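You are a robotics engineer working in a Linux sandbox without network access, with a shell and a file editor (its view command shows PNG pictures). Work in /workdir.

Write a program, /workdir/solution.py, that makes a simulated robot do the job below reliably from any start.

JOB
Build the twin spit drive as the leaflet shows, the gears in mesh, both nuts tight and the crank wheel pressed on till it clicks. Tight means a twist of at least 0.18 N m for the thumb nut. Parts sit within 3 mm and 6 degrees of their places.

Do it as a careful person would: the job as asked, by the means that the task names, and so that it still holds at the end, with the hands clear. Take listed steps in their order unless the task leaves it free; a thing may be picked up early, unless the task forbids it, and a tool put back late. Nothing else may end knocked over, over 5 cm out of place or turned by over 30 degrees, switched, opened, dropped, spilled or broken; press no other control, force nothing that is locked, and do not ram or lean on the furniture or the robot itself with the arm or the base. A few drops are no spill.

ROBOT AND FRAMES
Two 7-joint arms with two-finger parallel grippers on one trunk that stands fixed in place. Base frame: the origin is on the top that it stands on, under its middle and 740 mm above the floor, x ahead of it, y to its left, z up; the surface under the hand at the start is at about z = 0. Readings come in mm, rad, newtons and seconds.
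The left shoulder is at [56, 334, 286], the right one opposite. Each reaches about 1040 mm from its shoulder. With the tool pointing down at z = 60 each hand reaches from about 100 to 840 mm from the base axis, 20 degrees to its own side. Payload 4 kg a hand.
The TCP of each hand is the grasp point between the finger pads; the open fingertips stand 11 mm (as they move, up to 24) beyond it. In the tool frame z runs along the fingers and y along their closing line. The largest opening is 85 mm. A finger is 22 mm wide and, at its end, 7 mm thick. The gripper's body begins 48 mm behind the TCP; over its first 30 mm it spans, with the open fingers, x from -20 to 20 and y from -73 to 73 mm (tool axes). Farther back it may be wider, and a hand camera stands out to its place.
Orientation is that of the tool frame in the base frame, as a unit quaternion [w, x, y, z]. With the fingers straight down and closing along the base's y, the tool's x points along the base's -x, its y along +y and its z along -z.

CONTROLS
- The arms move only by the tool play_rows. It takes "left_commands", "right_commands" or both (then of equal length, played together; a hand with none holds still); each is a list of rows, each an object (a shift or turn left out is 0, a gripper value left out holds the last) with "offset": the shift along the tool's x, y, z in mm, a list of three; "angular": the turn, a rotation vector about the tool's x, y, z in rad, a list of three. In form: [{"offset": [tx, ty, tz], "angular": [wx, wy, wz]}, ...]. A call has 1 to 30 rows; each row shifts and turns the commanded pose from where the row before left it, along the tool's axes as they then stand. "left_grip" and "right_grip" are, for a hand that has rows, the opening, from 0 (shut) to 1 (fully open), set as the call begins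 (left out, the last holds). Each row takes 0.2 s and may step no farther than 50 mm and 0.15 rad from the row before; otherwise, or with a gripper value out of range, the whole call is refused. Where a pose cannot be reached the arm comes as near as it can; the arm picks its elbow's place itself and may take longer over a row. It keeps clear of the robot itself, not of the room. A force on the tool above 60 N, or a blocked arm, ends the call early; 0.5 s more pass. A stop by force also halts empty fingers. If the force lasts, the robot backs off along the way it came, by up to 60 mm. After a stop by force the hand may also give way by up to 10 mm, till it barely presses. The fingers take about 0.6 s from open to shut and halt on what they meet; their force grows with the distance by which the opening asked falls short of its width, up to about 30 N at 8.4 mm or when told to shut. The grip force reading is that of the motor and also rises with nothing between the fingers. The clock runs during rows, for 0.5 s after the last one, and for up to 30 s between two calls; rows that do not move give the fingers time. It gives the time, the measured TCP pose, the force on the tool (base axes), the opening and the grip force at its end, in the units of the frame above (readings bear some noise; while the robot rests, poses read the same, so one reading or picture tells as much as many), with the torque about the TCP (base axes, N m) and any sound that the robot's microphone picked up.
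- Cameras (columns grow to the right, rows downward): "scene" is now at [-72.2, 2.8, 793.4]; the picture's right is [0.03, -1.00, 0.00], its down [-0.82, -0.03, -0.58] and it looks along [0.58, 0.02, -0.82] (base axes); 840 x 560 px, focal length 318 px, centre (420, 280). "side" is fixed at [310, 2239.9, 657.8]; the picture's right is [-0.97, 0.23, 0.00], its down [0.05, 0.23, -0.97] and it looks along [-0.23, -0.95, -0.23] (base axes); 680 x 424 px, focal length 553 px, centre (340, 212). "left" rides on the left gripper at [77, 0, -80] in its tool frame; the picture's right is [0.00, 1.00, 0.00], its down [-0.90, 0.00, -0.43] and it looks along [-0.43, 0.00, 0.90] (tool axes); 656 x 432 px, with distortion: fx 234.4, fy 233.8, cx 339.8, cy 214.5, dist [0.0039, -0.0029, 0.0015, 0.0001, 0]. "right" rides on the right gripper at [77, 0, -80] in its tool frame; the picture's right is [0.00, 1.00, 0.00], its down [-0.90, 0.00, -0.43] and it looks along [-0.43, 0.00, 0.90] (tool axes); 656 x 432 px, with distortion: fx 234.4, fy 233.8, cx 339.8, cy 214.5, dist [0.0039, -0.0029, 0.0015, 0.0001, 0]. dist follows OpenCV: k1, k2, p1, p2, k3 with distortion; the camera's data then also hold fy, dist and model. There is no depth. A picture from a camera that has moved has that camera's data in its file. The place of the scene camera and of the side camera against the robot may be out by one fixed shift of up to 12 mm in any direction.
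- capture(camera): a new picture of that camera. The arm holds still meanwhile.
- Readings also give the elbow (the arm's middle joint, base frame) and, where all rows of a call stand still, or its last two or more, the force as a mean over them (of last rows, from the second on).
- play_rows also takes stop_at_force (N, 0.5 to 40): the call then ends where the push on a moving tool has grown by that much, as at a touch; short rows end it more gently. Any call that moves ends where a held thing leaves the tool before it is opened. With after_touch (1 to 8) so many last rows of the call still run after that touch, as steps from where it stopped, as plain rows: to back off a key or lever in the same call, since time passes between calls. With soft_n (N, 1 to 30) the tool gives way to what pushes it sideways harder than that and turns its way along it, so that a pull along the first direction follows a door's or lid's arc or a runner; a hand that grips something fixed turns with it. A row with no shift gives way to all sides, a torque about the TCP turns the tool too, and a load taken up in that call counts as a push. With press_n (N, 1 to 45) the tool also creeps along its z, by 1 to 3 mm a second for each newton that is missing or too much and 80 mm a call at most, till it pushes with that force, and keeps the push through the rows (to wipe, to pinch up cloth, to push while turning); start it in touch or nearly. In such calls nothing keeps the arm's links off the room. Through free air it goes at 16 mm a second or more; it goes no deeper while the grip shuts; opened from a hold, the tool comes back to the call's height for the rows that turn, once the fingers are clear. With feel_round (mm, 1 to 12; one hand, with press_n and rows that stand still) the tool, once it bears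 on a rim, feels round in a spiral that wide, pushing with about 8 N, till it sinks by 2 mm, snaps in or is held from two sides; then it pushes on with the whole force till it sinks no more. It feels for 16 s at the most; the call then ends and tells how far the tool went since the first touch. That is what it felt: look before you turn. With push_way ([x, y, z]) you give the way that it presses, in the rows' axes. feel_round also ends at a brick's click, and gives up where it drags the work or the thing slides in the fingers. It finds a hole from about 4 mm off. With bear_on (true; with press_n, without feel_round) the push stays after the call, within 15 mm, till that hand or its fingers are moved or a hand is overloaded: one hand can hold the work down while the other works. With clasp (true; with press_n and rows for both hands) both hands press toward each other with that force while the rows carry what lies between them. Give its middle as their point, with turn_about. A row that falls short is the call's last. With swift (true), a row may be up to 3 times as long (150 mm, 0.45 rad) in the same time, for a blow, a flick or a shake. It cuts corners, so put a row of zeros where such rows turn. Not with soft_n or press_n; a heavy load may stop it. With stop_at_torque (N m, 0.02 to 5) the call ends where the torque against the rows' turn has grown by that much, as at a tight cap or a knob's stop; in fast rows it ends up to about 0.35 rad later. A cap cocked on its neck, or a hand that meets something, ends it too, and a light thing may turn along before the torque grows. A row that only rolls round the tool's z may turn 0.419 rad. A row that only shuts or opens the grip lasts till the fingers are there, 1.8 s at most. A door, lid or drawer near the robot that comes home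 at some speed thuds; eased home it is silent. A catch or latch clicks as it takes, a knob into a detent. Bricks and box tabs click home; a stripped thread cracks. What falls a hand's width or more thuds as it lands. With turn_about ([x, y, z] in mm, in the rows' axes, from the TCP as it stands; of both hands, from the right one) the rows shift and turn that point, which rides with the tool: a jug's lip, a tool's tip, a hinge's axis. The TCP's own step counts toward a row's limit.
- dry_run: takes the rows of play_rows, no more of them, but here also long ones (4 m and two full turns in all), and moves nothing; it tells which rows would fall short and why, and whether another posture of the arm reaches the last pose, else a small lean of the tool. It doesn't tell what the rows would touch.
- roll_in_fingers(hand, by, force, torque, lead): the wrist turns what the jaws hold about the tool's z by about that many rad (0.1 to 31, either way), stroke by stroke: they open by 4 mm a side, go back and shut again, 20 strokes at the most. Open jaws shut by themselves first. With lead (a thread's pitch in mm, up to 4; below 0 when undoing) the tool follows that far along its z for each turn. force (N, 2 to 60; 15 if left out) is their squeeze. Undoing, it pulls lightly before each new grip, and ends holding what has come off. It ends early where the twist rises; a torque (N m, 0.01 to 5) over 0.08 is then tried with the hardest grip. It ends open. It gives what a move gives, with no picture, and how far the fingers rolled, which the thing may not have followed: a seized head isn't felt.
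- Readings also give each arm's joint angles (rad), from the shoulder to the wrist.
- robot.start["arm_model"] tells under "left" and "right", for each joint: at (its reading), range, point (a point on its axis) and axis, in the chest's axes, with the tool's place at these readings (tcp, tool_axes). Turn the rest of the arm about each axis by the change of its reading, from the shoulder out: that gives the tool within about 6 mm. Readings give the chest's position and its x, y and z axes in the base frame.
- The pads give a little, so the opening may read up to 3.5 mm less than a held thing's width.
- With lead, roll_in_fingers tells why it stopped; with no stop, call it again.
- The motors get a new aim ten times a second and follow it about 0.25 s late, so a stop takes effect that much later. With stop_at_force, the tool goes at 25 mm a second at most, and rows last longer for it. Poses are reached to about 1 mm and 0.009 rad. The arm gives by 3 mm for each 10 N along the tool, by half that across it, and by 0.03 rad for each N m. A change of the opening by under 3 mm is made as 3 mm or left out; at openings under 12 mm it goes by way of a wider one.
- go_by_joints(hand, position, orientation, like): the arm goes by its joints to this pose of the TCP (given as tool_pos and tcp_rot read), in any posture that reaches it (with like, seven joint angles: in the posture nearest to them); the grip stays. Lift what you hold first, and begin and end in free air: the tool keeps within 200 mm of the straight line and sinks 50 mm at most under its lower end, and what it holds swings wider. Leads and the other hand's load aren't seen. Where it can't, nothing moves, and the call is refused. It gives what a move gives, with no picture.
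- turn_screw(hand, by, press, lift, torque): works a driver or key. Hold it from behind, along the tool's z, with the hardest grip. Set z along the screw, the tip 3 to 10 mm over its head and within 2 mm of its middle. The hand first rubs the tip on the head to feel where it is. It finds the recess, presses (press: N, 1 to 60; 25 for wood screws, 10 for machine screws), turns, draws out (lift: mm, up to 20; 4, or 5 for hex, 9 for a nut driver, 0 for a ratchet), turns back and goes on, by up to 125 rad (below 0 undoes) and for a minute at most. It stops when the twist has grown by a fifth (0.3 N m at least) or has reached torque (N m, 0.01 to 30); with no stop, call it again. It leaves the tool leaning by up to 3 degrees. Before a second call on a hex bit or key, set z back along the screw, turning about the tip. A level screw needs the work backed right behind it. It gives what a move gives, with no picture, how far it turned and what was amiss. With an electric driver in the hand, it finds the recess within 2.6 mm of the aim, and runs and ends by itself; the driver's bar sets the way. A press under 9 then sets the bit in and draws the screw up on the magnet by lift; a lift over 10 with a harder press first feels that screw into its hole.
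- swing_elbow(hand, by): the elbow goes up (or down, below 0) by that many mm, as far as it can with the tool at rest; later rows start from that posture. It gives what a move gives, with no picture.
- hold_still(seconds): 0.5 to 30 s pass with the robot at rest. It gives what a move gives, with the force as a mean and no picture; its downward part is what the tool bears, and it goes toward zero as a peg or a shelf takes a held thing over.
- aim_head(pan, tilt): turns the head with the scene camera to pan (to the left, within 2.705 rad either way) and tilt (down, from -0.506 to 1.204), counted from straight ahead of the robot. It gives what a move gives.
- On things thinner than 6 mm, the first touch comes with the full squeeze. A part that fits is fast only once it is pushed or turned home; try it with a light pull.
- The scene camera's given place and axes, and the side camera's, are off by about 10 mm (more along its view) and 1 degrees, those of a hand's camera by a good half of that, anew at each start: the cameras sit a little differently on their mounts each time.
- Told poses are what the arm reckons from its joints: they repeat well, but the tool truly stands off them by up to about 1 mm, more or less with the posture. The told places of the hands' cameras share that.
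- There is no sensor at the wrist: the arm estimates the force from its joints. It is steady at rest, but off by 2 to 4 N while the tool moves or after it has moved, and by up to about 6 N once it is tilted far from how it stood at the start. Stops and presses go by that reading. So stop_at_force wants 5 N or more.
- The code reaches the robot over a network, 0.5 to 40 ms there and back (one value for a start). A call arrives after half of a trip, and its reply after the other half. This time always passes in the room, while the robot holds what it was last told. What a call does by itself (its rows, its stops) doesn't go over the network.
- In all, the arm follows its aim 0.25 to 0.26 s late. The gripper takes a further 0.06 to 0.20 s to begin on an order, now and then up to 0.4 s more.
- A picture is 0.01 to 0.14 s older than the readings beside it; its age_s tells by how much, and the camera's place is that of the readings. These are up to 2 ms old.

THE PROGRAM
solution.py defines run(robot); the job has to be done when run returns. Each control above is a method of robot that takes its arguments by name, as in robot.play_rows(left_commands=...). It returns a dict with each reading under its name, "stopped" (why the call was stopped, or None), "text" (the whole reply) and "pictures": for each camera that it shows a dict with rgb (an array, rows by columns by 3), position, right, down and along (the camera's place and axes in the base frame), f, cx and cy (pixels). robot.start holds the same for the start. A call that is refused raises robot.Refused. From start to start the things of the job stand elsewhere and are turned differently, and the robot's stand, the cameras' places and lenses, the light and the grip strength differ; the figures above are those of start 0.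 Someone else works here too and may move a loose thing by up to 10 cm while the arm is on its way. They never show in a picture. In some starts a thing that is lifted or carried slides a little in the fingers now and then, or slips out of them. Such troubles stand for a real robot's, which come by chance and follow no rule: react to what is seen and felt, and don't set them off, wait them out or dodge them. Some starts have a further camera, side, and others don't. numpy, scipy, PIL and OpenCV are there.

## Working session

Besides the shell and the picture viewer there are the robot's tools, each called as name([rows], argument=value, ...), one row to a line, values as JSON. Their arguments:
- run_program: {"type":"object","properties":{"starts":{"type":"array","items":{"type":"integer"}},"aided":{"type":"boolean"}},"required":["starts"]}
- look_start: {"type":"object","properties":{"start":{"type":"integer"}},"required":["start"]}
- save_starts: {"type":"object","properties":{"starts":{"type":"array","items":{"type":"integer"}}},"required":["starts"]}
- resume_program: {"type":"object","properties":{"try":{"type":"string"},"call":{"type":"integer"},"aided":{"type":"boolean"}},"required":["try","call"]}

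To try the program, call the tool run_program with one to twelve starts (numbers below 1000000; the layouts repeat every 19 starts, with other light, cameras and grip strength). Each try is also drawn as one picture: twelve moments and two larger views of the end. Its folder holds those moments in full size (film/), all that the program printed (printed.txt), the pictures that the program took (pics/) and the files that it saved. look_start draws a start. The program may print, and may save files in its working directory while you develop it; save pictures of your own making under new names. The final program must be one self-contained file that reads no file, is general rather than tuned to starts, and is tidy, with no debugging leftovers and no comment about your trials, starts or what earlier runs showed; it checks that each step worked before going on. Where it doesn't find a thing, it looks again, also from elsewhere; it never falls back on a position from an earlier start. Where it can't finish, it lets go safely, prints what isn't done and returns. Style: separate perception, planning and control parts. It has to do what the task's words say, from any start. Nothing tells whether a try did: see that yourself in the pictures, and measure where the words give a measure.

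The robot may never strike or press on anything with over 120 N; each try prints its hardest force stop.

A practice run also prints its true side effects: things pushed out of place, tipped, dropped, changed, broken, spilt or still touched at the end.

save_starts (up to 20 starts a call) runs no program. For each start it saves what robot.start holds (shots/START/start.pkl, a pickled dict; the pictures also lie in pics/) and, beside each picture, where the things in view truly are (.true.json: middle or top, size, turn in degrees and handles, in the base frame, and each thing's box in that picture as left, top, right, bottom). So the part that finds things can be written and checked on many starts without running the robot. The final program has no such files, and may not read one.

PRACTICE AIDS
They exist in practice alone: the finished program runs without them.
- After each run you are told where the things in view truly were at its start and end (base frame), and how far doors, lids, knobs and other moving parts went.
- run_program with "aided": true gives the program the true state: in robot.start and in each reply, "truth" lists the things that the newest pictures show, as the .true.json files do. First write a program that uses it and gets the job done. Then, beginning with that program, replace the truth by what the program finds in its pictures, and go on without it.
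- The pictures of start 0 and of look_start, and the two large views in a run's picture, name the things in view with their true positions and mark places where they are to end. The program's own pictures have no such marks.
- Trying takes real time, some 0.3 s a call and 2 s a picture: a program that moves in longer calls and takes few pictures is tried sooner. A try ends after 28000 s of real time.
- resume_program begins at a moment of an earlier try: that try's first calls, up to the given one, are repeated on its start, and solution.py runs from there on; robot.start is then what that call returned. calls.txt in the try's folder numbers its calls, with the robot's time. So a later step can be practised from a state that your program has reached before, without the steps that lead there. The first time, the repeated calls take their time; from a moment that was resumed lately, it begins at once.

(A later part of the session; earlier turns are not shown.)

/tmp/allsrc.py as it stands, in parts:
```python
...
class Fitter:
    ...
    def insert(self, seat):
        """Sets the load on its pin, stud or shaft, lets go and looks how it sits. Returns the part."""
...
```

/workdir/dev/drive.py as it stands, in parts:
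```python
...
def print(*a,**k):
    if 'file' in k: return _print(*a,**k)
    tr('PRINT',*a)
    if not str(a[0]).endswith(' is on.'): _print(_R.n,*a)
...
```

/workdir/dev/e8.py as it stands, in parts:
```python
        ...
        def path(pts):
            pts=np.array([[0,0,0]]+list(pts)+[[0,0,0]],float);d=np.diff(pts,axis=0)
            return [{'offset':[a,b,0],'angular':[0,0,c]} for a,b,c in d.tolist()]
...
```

```bash
cd /workdir && cat dev/build.sh dev/drive.py dev/brief.sh dev/see.py dev/p1.py dev/p2.py dev/x1.py; ls dev runs
```

```text
#!/bin/bash
# build.sh            final program
# build.sh dev [FROM] [STOP] [extra]
cd /workdir
if [ "$1" = dev ]; then (cat src/*.py; echo; echo "_FROM=${2:-None};_STOP=${3:-99}"; cat dev/drive.py $4) > solution.py; else cat src/*.py > solution.py; fi
python -m pyflakes solution.py 2>/dev/null | head; python -c "import ast;ast.parse(open('solution.py').read())"; wc -l solution.py


# ---------------------------------------------------------------- development driver
import pickle,time,traceback
np.set_printoptions(precision=2,suppress=True,linewidth=150)
_T=open('trace.txt','w')
def tr(*a): print(_R.n,*a,file=_T,flush=True)
class Recorder:
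    def __init__(s,robot):
        s._r=robot;s.start=robot.start;s.Refused=robot.Refused;s.f=open('log.pkl','wb');s.n=0;s.t0=time.time();s.clock=0
        s.note('start',robot.start)
    def note(s,*a): pickle.dump(a,s.f);s.f.flush()
    def __getattr__(s,name):
        def f(**k):
            try: r=getattr(s._r,name)(**k)
            except s.Refused as e:
                s.note('refused',name,k,str(e));tr('REFUSED',name,str(e)[:200]);print('REFUSED',s.n,name,str(e)[:100]);raise
            s.n+=1;s.note('call',s.n,name,k,r);s.clock=r.get('clock',s.clock)
            odd=[l for l in r.get('text','').split('\n') if not l.startswith(('left_','right_','clock','chest','head p','truth','left j','right j','stopped'))and l.strip() and name!='capture']
            if name!='capture':
                h=k.get('hand') or ('left' if 'left_commands' in k else 'right')
                o={a:(b if not isinstance(b,(list,float)) else round(b,2) if isinstance(b,float) else len(b)) for a,b in k.items() if a not in('hand','position','orientation','like','push_way')}
                tr('  .',name[:4],h[0],str(o).replace("'",'').replace('left_','').replace('right_','').replace('commands','n') if o else '',r[h+'_tool_pos'],'F',r[h+'_force'],'w',r[h+'_grip_width'],'t',r['clock'],(r['stopped'] or '')[:90],odd or '')
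            if any('lean' in l for l in odd): print('!!',s.n,odd)
            return r
        return f
_KINDS={k.name:k for k in(PLATE,GEAR_BOARD,BRIDGE_BOARD,DRIVE_GEAR,SPIT_GEAR,IDLER,SLEEVE,BRIDGE,NUT,CRANK)}
def _pp(p): return f'{p.p} t{np.degrees(p.tilt):.1f} y{np.degrees(p.yaw):.1f}'
def _th(t): return (t.kind.name,t.pose.p,t.pose.R,t.fitted)
def _state(job):
    T=job.table
    return dict(n=_R.n,things=[_th(t) for t in T.things],leaflet=(T.leaflet.p,T.leaflet.R),done=len(SEATS)-len(job.to_do),
      lenses={c:(l.error,l.calibrated,[l.wood[None]]*5) for c,l in job.rig.lenses.items()},last={k.name:v for k,v in T.last_known.items()},rests=job.arms.planner.rests)
def _wrap(owner,name,after):
    get=(lambda:globals()[name]) if owner is None else (lambda:getattr(owner,name))
    f=get()
    def g(*a,**k):
        t=time.process_time();r=f(*a,**k);after(r,time.process_time()-t,*a,**k);return r
    if owner is None: globals()[name]=g
    else: setattr(owner,name,g)
def _ap(a): return 'None' if a is None else f'{a.hand} {a.tool.p} tilt{np.degrees(np.pi-a.tool.tilt):.0f} open{a.opening:.0f} c{a.cost:.1f}'
def _snap(tag,*a): _R.note('see',_R.n,tag,_state(_J),*a)
_wrap(None,'find_in_hand',lambda r,t,v,k,h:(tr('inhand',k.name,h.p,'->',r[0].p,f'pitch {np.degrees(np.arcsin(h.R[0,2])):.1f}->{np.degrees(np.arcsin(r[0].R[0,2])):.1f} roll {np.degrees(np.arcsin(r[0].R[1,2])):.1f} a{r[1]:.2f}'),_snap('inhand',k.name,(h.p,h.R),(r[0].p,r[0].R))))
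_wrap(None,'calibrate',lambda r,t,v,p:tr('calibrate',_pp(r[0]),round(r[1],2),v[0].lens.error))
_wrap(Table,'follow',lambda r,t,s,v,p:(tr('follow',p.kind.name,_pp(p.pose),f'L{r:.2f}'),_snap('follow',_th(p))))
_wrap(Table,'follow_plate',lambda r,t,s,v,h=():tr('plate',r.p-s.plate.pose.p,round(np.degrees(wrap(r.yaw-s.plate.pose.yaw)),2),'POOR'*(r is s.plate.pose)))
_wrap(Table,'on_post',lambda r,t,s,v,k,home,hi:(tr('on_post',k.name,r[0].pose.p-home.p,f't{np.degrees(r[0].pose.tilt):.1f} L{r[1]:.2f}'),_snap('on_post',_th(r[0]),(home.p,home.R))))
_wrap(Table,'find',lambda r,t,s,v,k,area,**m:(tr('find',k.name,len(v),[_pp(p.pose) for p in s.loose(k)],f'{t:.0f}s'),_snap('find',k.name,len(v),area)))
_wrap(Planner,'pick',lambda r,t,s,th,seats:tr('plan pick',th.kind.name,_ap(r),'' if r is None else f'pitch{np.degrees(np.arccos(min(1,abs((r.tool.inverse()@th.pose).R[2,2])))):.0f}',f'{t:.0f}s'))
_wrap(Planner,'place',lambda r,t,*a:tr('plan place',_ap(r)))
_wrap(Planner,'touch',lambda r,t,*a:tr('plan touch',_ap(r)))
_wrap(Arms,'lower',lambda r,t,*a,**k:tr(f'gap {r:.1f}'))
_fill=Job.fill
def _f(job,seat):
    st=_state(job);_R.note('checkpoint',st);tr('=== step',st['done'],seat.kind.name,'t',_R.clock,'real',round(time.time()-_R.t0))
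    if st['done']==_STOP: raise Mishap('stop')
    return _fill(job,seat)
Job.fill=_f
_print=print
def print(*a,**k):
    if 'file' in k: return _print(*a,**k)
    tr('PRINT',*a)
    if not str(a[0]).endswith(' is on.'): _print(_R.n,*a)
_init=Job.__init__;_prep=Job.prepare
def _i(job,robot):
    global _J
    _J=job;_init(job,robot)
Job.__init__=_i
def _restore(job):
    T=job.table;st=_ST;th=[Thing(_KINDS[n],Pose(p,R),f) for n,p,R,f in st['things']]
    T.plate,T.boards,T.parts=th[0],th[1:3],th[3:];T.leaflet=Pose(*st['leaflet']);T.last_known={_KINDS[k]:v for k,v in st['last'].items()}
    job.to_do=SEATS[st['done']:];job.arms.planner.rests=st['rests']
    for c,(e,cal,w) in st['lenses'].items(): l=job.rig.lenses[c];l.error,l.calibrated,l.woods=e,cal,list(w)
_run=run
def run(robot):
    global _R,_ST
    _R=Recorder(robot)
    if _FROM:
        f=open(_FROM[0]+'/log.pkl','rb');first=pickle.load(f)[1]
        while True:
            r=pickle.load(f)
            if r[0]=='checkpoint' and r[1]['done']==_FROM[1]: break
        _ST=r[1];_R.n=_ST['n'];Job.prepare=_restore
        now=dict(robot.start);now.pop('pictures',None)
        f=open(_FROM[0]+'/log.pkl','rb');R={}
        while True:
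            r=pickle.load(f)
            if r[0]=='start': R.update(r[1]);first=dict(r[1])
            if r[0]=='call': R.update(r[4])
            if r[0]=='checkpoint' and r[1]['done']==_FROM[1]: break
        _R.start={**R,**now,'pictures':first['pictures']};_R.note('start',_R.start)
        _v=Rig.__init__
        def _ri(rig,robot):
            _v(rig,robot)
            for h in HANDS: rig.first_views[h].opening=85.
        Rig.__init__=_ri
    _run(_R)
    print('real',round(time.time()-_R.t0),'cpu',round(time.process_time()),'sim',_R.clock)
#!/bin/bash
# one line per step
python - "$@" <<'PY'
import sys,re
for d in sys.argv[1:]:
    print(d);out=''
    for l in open(d+'/trace.txt'):
        n,l=l.rstrip().split(' ',1);l=l.strip();w=l.split()
        if l.startswith('==='): print(out);out=f"{n} {w[3][:5]} t{w[-3].split('.')[0]}:"
        elif l.startswith('calibrate'): out+=' cal '+re.search(r'y\S+ (\S+)',l)[1]
        elif l.startswith('follow'): out+=' '+w[-1]
        elif l.startswith('inhand'):
            m=re.search(r'\[(.*)\] -> \[(.*)\] pitch (\S+)->(\S+) roll \S+ a(\S+)',l);a,b=[list(map(float,m[i].split())) for i in(1,2)]
            out+=f" h{m[5][1:]}"+(f"({b[0]-a[0]:+.1f},{b[2]-a[2]:+.1f},{float(m[4])-float(m[3]):+.0f})" if max(abs(b[0]-a[0]),abs(b[2]-a[2]),abs(float(m[4])-float(m[3]))/2)>1 else '')
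        elif l.startswith('gap'): out+=f' g{w[1]}' if float(w[1])>1.2 else ''
        elif l.startswith('on_post'): m=re.search(r'\[(.*)\] t(\S+) L(\S+)',l);out+=f" P{float(m[1].split()[2]):.1f}/{m[3][1:]}"
        elif l.startswith('plan p') and 'tilt0' not in l: out+=' '+w[1]+('None' if 'None' in l else re.search(r'tilt\d+',l)[0][4:])
        elif 'POOR' in l: out+=' POOR'
        elif l.startswith('. roll'): out+=' R'+re.search(r'rolled: (-?\d+\.\d)',l)[1]+'!'*('asked' in l)
        elif 'press_n' in l: out+=' W'+re.search(r'press_n: (\d+)',l)[1]
        elif l.startswith('PRINT') and 'is on' not in l: out+=f' [{n} {l[6:70]}]'
        elif l.startswith('find') and out[:1].isdigit(): out+=' find'+'-'*('[]' in l)
        if 'heard' in l: out+=' <'+re.search(r"heard: ([^']*)",l)[1]+'>'
    print(out)
PY
from logs import *
def replay(d):
    """yields (n, tag, view, table, extra) for each fit that the run made"""
    L={};R={};views=[];truth={}
    for r in records(d):
        if r[0]=='start':
            R.update(r[1]);L=L or {c:Lens() for c in r[1]['pictures']}
        elif r[0]=='call':
            R.update(r[4])
            if r[2]=='capture':
                c=r[3]['camera'];v=View(r[4]['pictures'][c],L[c],R.get(c+'_grip_width'));v.cam=c;v.n=r[1];v.truth=r[4].get('truth',[]);views=views[-5:]+[v]
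        elif r[0]=='see':
            st=r[3];T=Table();th=[Thing(KINDS[n] if n!='plate' else PLATE,Pose(p,Q),f) for n,p,Q,f in st['things']]
            T.plate,T.boards,T.parts=th[0],th[1:3],th[3:];T.leaflet=Pose(*st['leaflet'])
            for c,(e,cal,w) in st['lenses'].items(): L[c].error,L[c].calibrated,L[c].woods=e,cal,list(w)
            T.views=views;T.R=R
            yield r[1],r[2],views[-1],T,r[4:]
def thing(t): return Thing(KINDS[t[0]],Pose(t[1],t[2]),t[3])
def picture(n,tag,v,T,x,out=320):
    if tag=='inhand': k=KINDS[x[0]];th=Thing(k,v.tool@Pose(*x[2]))
    elif tag=='find': return None
    else: th=thing(x[0])
    return label(draw(v,[(th.kind.shape,th.pose,(255,0,255))],th.centre,min(150,th.kind.radius*1.3+14),out),f'{n} {tag}')
if __name__=='__main__':
    want=list(map(int,sys.argv[2:]));ims=[]
    for n,tag,v,T,x in replay(sys.argv[1]):
        if n>max(want): break
        if n in want:
            if tag=='find':
                if x[1]: ims+=[label(draw(w,[(p.kind.shape,p.pose,(255,0,255)) for p in T.parts],None,out=1,gamma=.9),f'{w.n} find') for w in T.views[-x[1]:]];want.remove(n);want.append(-1)
            else: ims.append(picture(n,tag,v,T,x))
    sheet(ims,min(len(ims),2 if ims[0].shape[1]>400 else 4))
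from logs import *
def models_of(s):
    st=pickle.load(open(f'/workdir/shots/{s}/start.pkl','rb'))
    chest=Pose(st['chest position'],np.array(st['chest axes']).T)
    return st,{h:ArmModel(st['arm_model'][h],chest) for h in HANDS}
def table_of(s):
    pp,lf,bs=pickle.load(open(f'/tmp/sv/b{s}','rb'))
    T=Table();T.plate=Thing(PLATE,pp);T.leaflet=lf;T.boards=[Thing(KINDS[n],p) for n,p in bs]
    T.parts=[Thing(KINDS[n],p) for n,p in pickle.load(open(f'/tmp/sv/p{s}','rb'))];return T
if __name__=='__main__':
  for s in map(int,sys.argv[1:]):
    st,M=models_of(s);T=table_of(s);J={h:np.array(st[h+'_joint angles']) for h in HANDS}
    P=Planner(M,T,J.get);out=[];t0=time.time();tt=0
    def go(h,q,carried):
        global tt
        o=other(h);n=''
        for hh,qq,c in((o,P.rest(o),finger_points(85)[::9]),(h,q,carried)):
            if np.abs(J[hh]-qq).max()<.01: continue
            r=P.route(hh,qq,c,0)
            if r is None: n+='X'
            else:
                n+=str(len(r));tt+=np.abs(np.diff([J[hh]]+r,axis=0)).max(1).sum()/.35
            J[hh]=qq
        return n
    for seat in SEATS:
        k=seat.kind;home,per=home_pose(T,seat,T.plate.pose);home=home.raised(seat.rest)
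        th=T.loose(k)[0];a=P.pick(th,all_turns(home,per if k is BRIDGE else 0))
        if a is None: out.append(k.name[:5]+f' NONE({np.degrees(th.pose.tilt):.0f}) free{len(free_places(T,k,th))}');th.fitted=True;th.pose=home;continue
        face=th.pose if (a.tool.inverse()@th.pose).R[2,2]<0 else th.pose@k.flip
        held=a.tool.inverse()@face
        n=go(a.hand,a.joints,finger_points(round(a.opening))[::9]);T.parts.remove(th)
        b=P.place(a.hand,k,held,all_turns(home,per))
        if b: n+='/'+go(a.hand,b.joints,np.concatenate([finger_points(round(k.width))[::9],held(k.shape.corners[::5])]))
        th.fitted=True;th.pose=home;T.parts.append(th);x=''
        if k is NUT:
            tools=[Pose(home(Z*(4+fingertip(k.width))),pointing_down(y)) for y in SPINS]
            c=P.touch(tools,41);p,R=stacked(tools);H=T.heights()
            x=f" T{c.hand[0]}{c.cost:.1f} room{H.room(placed(HAND_POINTS,p,R),10).min():.0f}" if c else ' NOTOUCH'
            th.pose=home.raised(-8)
        pi=np.degrees(np.arccos(min(1,-held.R[2,2])));ti=np.degrees(np.pi-a.tool.tilt)
        out.append(f"{k.name[:3]} {a.hand[0]}{a.cost:.0f}"+(f" p{pi:.0f}t{ti:.0f}" if pi+ti>1 else '')+(' '+n if 'X' in n else '')+('' if b else ' NOPLACE')+x)
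    print(s,round(time.time()-t0),'s tr',round(tt),'|'.join(out),flush=True)
from p1 import *
import allsrc
s=int(sys.argv[1]);k=KINDS[sys.argv[2]];st,M=models_of(s);T=table_of(s);J={h:np.array(st[h+'_joint angles']) for h in HANDS};P=Planner(M,T,J.get)
first,V,plate,TT=survey([d for d in SURVEYS if d.endswith('start%d'%s)][0])
seat=[x for x in SEATS if x.kind is k][0]
home,per=home_pose(T,seat,T.plate.pose);home=home.raised(seat.rest)
print('plate',T.plate.pose.p,'leaflet',T.leaflet.p,np.degrees(T.leaflet.yaw))
ims=[]
for th in T.loose(k):
    a=P.pick(th,all_turns(home,per if k is BRIDGE else 0));print(th.pose.p,'axis',th.pose.axis,a and round(a.cost,1),[t['centre'] for t in TT if t['name']==k.name])
    if a: continue
    H=T.heights(th)
    faces=[th.pose]+[th.pose@k.flip]*(k.reversible and th.pose.tilt>1)
    tools=[f.spun(sp)@t for t,c in grips(k) for f in faces for sp in ((0,np.pi) if k is BRIDGE else SPINS)];tools=[t for t in tools if t.R[2,2]<-.35]
    p,R=stacked(tools);w=way_out(R);lev=w[:,2]>.88
    fc=np.isfinite(P._finger_cost(H,p,R,w,k.width,k.width+10))&lev
    hd=fc&(H.room(placed(HAND_POINTS,p,R),10)>4)
    print(' tools',len(tools),'level',lev.sum(),'fingers',fc.sum(),'hand',hd.sum(),'arm',[sum(x is not None for x in P._rate(h,H,tools,k.width,(k.width+18,k.width+10),np.full(len(tools),th.corners[:,2].min()))) for h in HANDS])
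    t0=time.time();r=P.restage(th,all_turns(home,per if k is BRIDGE else 0));print(' restage',r[0] and (r[0].hand,round(r[0].cost,1),r[1][0].p,np.degrees(r[1][0].tilt)),round(time.time()-t0))
    for v in V: v.screens=[]
    W=sorted([v for v in V if v.shows(th.centre)],key=lambda v:-v.scale(th.centre))[:2]
    ims+=[label(draw(v,[(k.shape,th.pose,(255,0,255))],th.centre,70+k.radius*.6,300),s) for v in W]
if ims: sheet(ims,len(ims),f'v/n{s}.png')
def _b(job):
    rig=job.rig;F=Finisher(rig,job.table,job.arms,job.fitter)
    for seat in SEATS[5:9]:
        job.fetch(seat);part=job.fitter.insert(seat)
    hand,grip=F._come_over(seat,part,4.0,NUT.width,ROLL_OPENING)
    job.arms.lower(hand,grip.raised(20),grip)
    def yaw():
        r=rig.call('capture',camera=hand);return [t['yaw'] for t in r['truth'] if t['name']=='thumb nut' and t['centre'][2]>40][0]
    M=lambda:rig.readings[hand+'_moment'][2]
    y00=yaw();ny=lambda:round(wrap(y00-yaw(),360))
    print('start',F._roll(hand,36,.08),ny())
    def ramp_up(n,d):
        m0=M();rig.grip(hand,0);out=[f'open {m0} shut {M()} f{rig.readings[hand+"_finger_force"]} w{rig.opening(hand)}'];y0=rig.tool(hand).yaw
        for i in range(n):
            rig.call('play_rows',**{hand+'_commands':[{'angular':[0,0,d]}]+[{}]})
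            out.append(f'{-np.degrees(wrap(rig.tool(hand).yaw-y0)):.0f}/{ny()}:{M()}')
        rig.grip(hand,41);out.append(f'open {M()}');print(*out,ny())
    rig.call('play_rows',**{hand+'_commands':[{'angular':[0,0,-.4]}]*2})
    rig.grip(hand,0);rig.call('play_rows',**{hand+'_commands':[{'angular':[0,0,np.radians(-25-ny())/5]}]*5})
    ramp_up(36,.05)
    for t in(.3,.3,1,1):
        print(t,F._roll(hand,1.5,t),ny(),[s for s in rig.sounds if s[0]])
Job.build=_b
dev:
brief.sh
build.sh
c1.py
c2.py
c3.py
c4.py
c5.py
common.py
drive.py
e1.py
e2.py
e3.py
e4.py
e5.py
e6.py
e7.py
e8.py
e9.py
explib.py
explib2.py
f1.py
f2.py
f3.py
g0.py
k0.py
logs.py
m1.py
m2.py
m3.py
m4.py
m5.py
mock.py
p1.py
p2.py
p3.py
rec.py
s1.py
s2.py
s3.py
s4.py
see.py
t1.py
t2.py
x1.py

runs:
002_start0
003_start16
004_start16
006_start16
007_start16
008_start16
009_start16
010_start16
011_start0
011_start1
011_start3
011_start5
012_start21
012_start25
012_start26
012_start27
012_start28
012_start29
012_start30
012_start31
012_start32
012_start34
012_start36
012_start37
013_start21
013_start25
014_start4
014_start8
015_start16
015_start9
```

```bash
cd /workdir && cat runs/015_start16/printed.txt | cut -c1-1500; echo; cat runs/015_start9/printed.txt | cut -c1-1500; grep -n "roll" runs/015_start16/trace.txt runs/013_start25/trace.txt | grep "\. roll" | cut -c1-420
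```

```text
103 start (36.007000000000005, False) -91
182 open 0.05 shut 0.02 f42.0 w27.7 3/-24:0.1 5/-21:0.18 9/-18:0.21 11/-15:0.21 14/-13:0.12 17/-10:0.09 20/-8:0.03 23/-5:0.06 26/-2:-0.03 29/0:0.04 31/0:-0.01 34/1:0.07 37/3:0.11 40/6:0.09 43/8:0.06 46/11:0.13 48/13:0.22 51/16:0.15 54/18:0.2 57/20:0.22 59/22:0.3 62/25:0.37 65/27:0.34 68/29:0.49 71/31:0.54 73/31:0.55 76/31:0.45 80/31:0.37 82/31:0.3 85/32:0.33 88/32:0.28 91/32:0.22 94/32:0.17 97/32:0.08 100/32:-0.12 102/32:0.24 open 0.06 32
184 0.3 (0.017, True) 32 []
186 0.3 (0.384, True) 32 []
188 1 (1.501, False) 33 []
190 1 (1.501, False) 33 []
193 Not done: drive gear, spit gear, spit gear, idler gear, idler gear, spacer sleeve, spacer sleeve, bearing bridge, thumb nut, thumb nut, crank wheel.
193 real 621 cpu 54 sim 498.3

106 start (36.007, False) -103
185 open -0.06 shut -0.08 f41.1 w28.1 3/-22:-0.04 6/-19:0.08 9/-16:0.07 11/-14:0.11 14/-11:0.09 17/-8:0.08 20/-5:0.13 23/-2:0.09 25/0:0.06 28/3:0.11 31/6:0.07 34/9:0.03 37/12:0.05 40/15:0.03 42/17:-0.04 45/20:0.17 48/20:0.17 51/20:0.27 54/20:0.12 57/20:0.1 60/20:0.02 63/20:-0.17 65/21:0.19 68/22:0.24 71/24:0.29 74/26:0.43 76/28:0.47 79/30:0.53 82/31:0.47 85/31:0.41 88/32:0.5 91/32:0.53 94/32:0.31 97/32:0.34 100/32:0.08 103/32:0.11 open -0.04 32
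187 0.3 (0.017, True) 32 []
189 0.3 (0.017, True) 32 []
191 1 (1.501, False) 33 []
193 1 (1.501, False) 33 []
195 Not done: drive gear, spit gear, spit gear, idler gear, idler gear, spacer sleeve, spacer sleeve, bearing bridge, thumb nut, thumb nut, crank wheel.
195 real 637 cpu 59 sim 534.8
runs/015_start16/trace.txt:138:100   . roll l {by: 30, force: 20, torque: 0.08, lead: 1.25} [602.8, -16.0, 79.3] F [-0.9, 1.0, 0.5] w 41.0 t 285.7  ['fingers rolled: 16.581', 'strokes: 6']
runs/015_start16/trace.txt:139:101   . roll l {by: 19.42, force: 20, torque: 0.08, lead: 1.25} [601.8, -16.4, 77.0] F [1.7, 1.5, -0.3] w 41.0 t 357.1  ['fingers rolled: 15.708', 'strokes: 6']
runs/015_start16/trace.txt:140:102   . roll l {by: 3.71, force: 20, torque: 0.08, lead: 1.25} [602.1, -15.7, 76.3] F [-0.4, 0.7, -0.3] w 41.0 t 385.7  ['fingers rolled: 3.718', 'strokes: 3']
runs/015_start16/trace.txt:184:183   . roll l {by: 1.5, force: 20, torque: 0.3, lead: 1.25} [602.3, -16.0, 76.0] F [-1.4, 1.0, 1.5] w 41.0 t 436.9 the twist at the wrist rose to the torque asked for ['fingers rolled: 0.017', 'strokes: 2']
runs/015_start16/trace.txt:186:185   . roll l {by: 1.5, force: 20, torque: 0.3, lead: 1.25} [602.4, -15.9, 75.8] F [1.4, 1.0, 0.1] w 41.0 t 456.2 the twist at the wrist rose to the torque asked for ['fingers rolled: 0.384', 'strokes: 2']
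runs/015_start16/trace.txt:188:187   . roll l {by: 1.5, force: 20, torque: 1, lead: 1.25} [602.1, -15.9, 76.1] F [0.4, 1.8, -0.8] w 40.6 t 471.4  ['fingers rolled: 1.501', 'strokes: 2']
runs/015_start16/trace.txt:190:189   . roll l {by: 1.5, force: 20, torque: 1, lead: 1.25} [602.0, -16.2, 75.7] F [0.3, 0.5, -0.2] w 41.7 t 486.5  ['fingers rolled: 1.501', 'strokes: 2']
runs/013_start25/trace.txt:318:223   . roll l {by: np.float64(21.53), force: 20, torque: 0.25, lead: 1.25} [466.3, 18.9, 79.6] F [0.9, -0.1, 0.2] w 41.2 t 543.6  ['fingers rolled: 14.835', 'strokes: 6']
runs/013_start25/trace.txt:319:224   . roll l {by: np.float64(21.53), force: 20, torque: 0.25, lead: 1.25} [467.0, 19.6, 77.5] F [1.4, 0.3, -2.6] w 41.2 t 615.2  ['fingers rolled: 15.708', 'strokes: 6']
runs/013_start25/trace.txt:330:231   . roll l {by: np.float64(13.13), force: 20, torque: 0.25, lead: 1.25} [467.3, 19.4, 75.8] F [2.9, 1.0, -0.8] w 41.2 t 668.1 the twist at the wrist rose to the torque asked for ['fingers rolled: 7.61', 'strokes: 5']
runs/013_start25/trace.txt:331:232   . roll l {by: 1.0, force: 20, torque: 0.25, lead: 1.25} [467.2, 19.4, 75.7] F [3.0, 0.6, -2.6] w 41.2 t 679.5 the twist at the wrist rose to the torque asked for ['fingers rolled: 0.035', 'strokes: 2']
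runs/013_start25/trace.txt:373:260   . roll l {by: np.float64(22.46), force: 20, torque: 0.25, lead: 1.25} [477.1, 267.4, 83.0] F [-0.5, 1.2, 0.8] w 41.6 t 778.7  ['fingers rolled: 16.232', 'strokes: 6']
runs/013_start25/trace.txt:374:261   . roll l {by: np.float64(22.46), force: 20, torque: 0.25, lead: 1.25} [477.6, 266.8, 80.2] F [0.2, 0.6, -0.6] w 42.4 t 850.5  ['fingers rolled: 15.708', 'strokes: 6']
runs/013_start25/trace.txt:385:268   . roll l {by: np.float64(17.57), force: 20, torque: 0.25, lead: 1.25} [477.1, 267.4, 76.7] F [1.5, 2.6, 0.4] w 42.0 t 902.1 the twist at the wrist rose to the torque asked for ['fingers rolled: 6.318', 'strokes: 5']
runs/013_start25/trace.txt:386:269   . roll l {by: 1.0, force: 20, torque: 0.25, lead: 1.25} [477.2, 267.3, 76.7] F [-0.2, 1.0, -0.7] w 41.2 t 913.6 the twist at the wrist rose to the torque asked for ['fingers rolled: 0.017', 'strokes: 2']
```

```bash
cd /workdir && ls runs/013_start25 runs/013_start25/film | head -40; ls v | head -50; dev/brief.sh runs/013_start25
```

```text
runs/013_start25:
calls.txt
film
film.png
log.pkl
pics
printed.txt
solution.py
trace.txt

runs/013_start25/film:
00_0s.png
01_34s.png
02_79s.png
03_114s.png
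04_152s.png
05_197s.png
06_247s.png
07_319s.png
08_406s.png
09_544s.png
10_779s.png
11_953s.png
a.png
b.png
c.png
layouts.png
leaf11.png
leaf16.png
n31.png
n34.png
n36.png
scenes.png
runs/013_start25
 cal 0.62 cal 0.67
26 drive t92: L0.43 L0.40 h.51 h.51 h.48 P0.7/.37
48 spit t140: L0.49 L0.54 h.52 place1 h.44 h.51 g1.8 W6 W6 W6 W6 P0.8/.48
72 spit t200: pick12 L0.55 L0.45 h.61(+1.1,-0.8,-0) place12 h.55 h.60 P1.0/.51
92 idler t234: pick1 L0.48 L0.44 h.58(-0.7,+1.1,-1) h.54 h.56 P-0.6/.58
111 idler t266: pick1 L0.49 L0.47 h.40(-1.0,-0.1,+5) place19 h.44(+0.4,+0.3,-4) h.48 P-0.4/.50
131 space t299: L0.53 L0.67 h.85 h.93 h.97 P-0.5/.46
153 space t354: L0.66 L0.66 h.62 h.97 h.91 g45.3 W6 W6 W6 W6 P0.5/.50
177 beari t415: L0.54 L0.40 h.76(-0.9,+1.5,+1) place1 h.76 h.83 g1.6 W6 P0.2/.60
198 thumb t447: pick28 L0.49 L0.58 h.90 place1 h.87 h.83 P7.5/.15 P7.1/.14 R14.8 R15.7 P2.6/.19 P1.1/.42 R7.6! R0.0! P-0.5/.45
234 thumb t680: pick28 L0.42 L0.48 h.85(+1.2,+0.5,-6) place6 h.64 h.67 P7.5/.56 P7.4/.57 R16.2 R15.7 P1.0/.40 P2.0/.30 R6.3! R0.0! P0.3/.20
271 crank t914: L0.55 L0.56 h.59 place1 h.58 h.59 W19 <snap> P0.1/.26 [294 The spit drive is built.] [294 real 1221 cpu 104 sim 953.4]
```

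```bash
cd /workdir && python - <<'E'
import sys;sys.path.insert(0,'dev')
import glob,pickle,collections,re
c=collections.Counter()
for f in glob.glob('runs/01[345]*/log.pkl'):
    h=open(f,'rb')
    while True:
        try:r=pickle.load(h)
        except EOFError:break
        if r[0]=='start': m=r[1]['arm_model']
        if r[0]=='call':
            if r[4].get('stopped'): c[re.sub(r'[\d.]+','#',r[4]['stopped'])]+=1
            if r[4].get('heard'): c['H '+str(r[4]['heard'])]+=1
        if r[0]=='refused': c['R '+r[3][:100]]+=1
for k,v in c.items():print(v,k)
print(m['left']['range'],m['right']['range'])
E
tail -5 runs/013_start25/calls.txt; ls /tmp/sv | head -3; cat dev/logs.py | head -60
```

```text
1 stopped in row # (right hand): the force on the tool changed by as much as was asked; the commanded pose now lies on the row's line, as far along as the tool got
13 stopped in row # (left hand): the force on the tool changed by as much as was asked; the commanded pose now lies on the row's line, as far along as the tool got
32 the twist at the wrist rose to the torque asked for
1 H snap
[[-3.05433, 3.05433], [-2.19911, 2.19911], [-3.05433, 3.05433], [0.03491, 2.53073], [-3.05433, 3.05433], [-2.04204, 2.04204], [-3.05433, 3.05433]] [[-3.05433, 3.05433], [-2.19911, 2.19911], [-3.05433, 3.05433], [0.03491, 2.53073], [-3.05433, 3.05433], [-2.04204, 2.04204], [-3.05433, 3.05433]]
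290 941.9 s play_rows
291 943.2 s play_rows
292 943.3 s capture
293 944.8 s play_rows
294 953.4 s go_by_joints
011_start0
011_start1
011_start3
from common import *
def records(d):
    f=open(os.path.join(d,'log.pkl'),'rb')
    while True:
        try: yield pickle.load(f)
        except EOFError: return
def load_survey(d):
    """views by tag, calibrated lenses, truth"""
    L={};views=[];truth=[];R={}
    for r in records(d):
        if r[0]=='start':
            R.update(r[1]);L={c:Lens() for c in r[1]['pictures']};first={c:View(p,L[c],R.get(c+'_grip_width')) for c,p in r[1]['pictures'].items()};rep=r[1]
        elif r[0]=='call':
            rep=r[4];R.update(rep)
            if r[2]=='capture':
                c=r[3]['camera'];v=View(rep['pictures'][c],L[c],R.get(c+'_grip_width'));v.cam=c;v.n=r[1];v.tag='';views.append(v)
        elif r[0]=='tag': views[-1].tag=r[2]
        for t in rep.get('truth',[]):
            if not any(o['name']==t['name'] and o['centre']==t['centre'] for o in truth): truth.append(t)
    plate=spot_plate(list(first.values()))
    for h in HANDS:
        W=[v for v in views if v.tag=='plate' and v.cam==h]
        p,a=calibrate(W,plate)
        if a>.5: plate=p
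    return first,views,plate,truth
SURVEYS=sorted(glob.glob('/workdir/runs/01[12]_*'),key=lambda d:int(d.split('start')[1]))
def survey(d):
    os.makedirs('/tmp/sv',exist_ok=True);f='/tmp/sv/'+os.path.basename(d)
    if not os.path.exists(f):
        first,V,plate,T=load_survey(d)
        for v in list(first.values())+V: v._cache={}
        pickle.dump((first,V,plate,T),open(f,'wb'))
    return pickle.load(open(f,'rb'))
KINDS={k.name:k for k in(GEAR_BOARD,BRIDGE_BOARD,DRIVE_GEAR,SPIT_GEAR,IDLER,SLEEVE,BRIDGE,NUT,CRANK)};KINDS['spit drive plate']=PLATE
```

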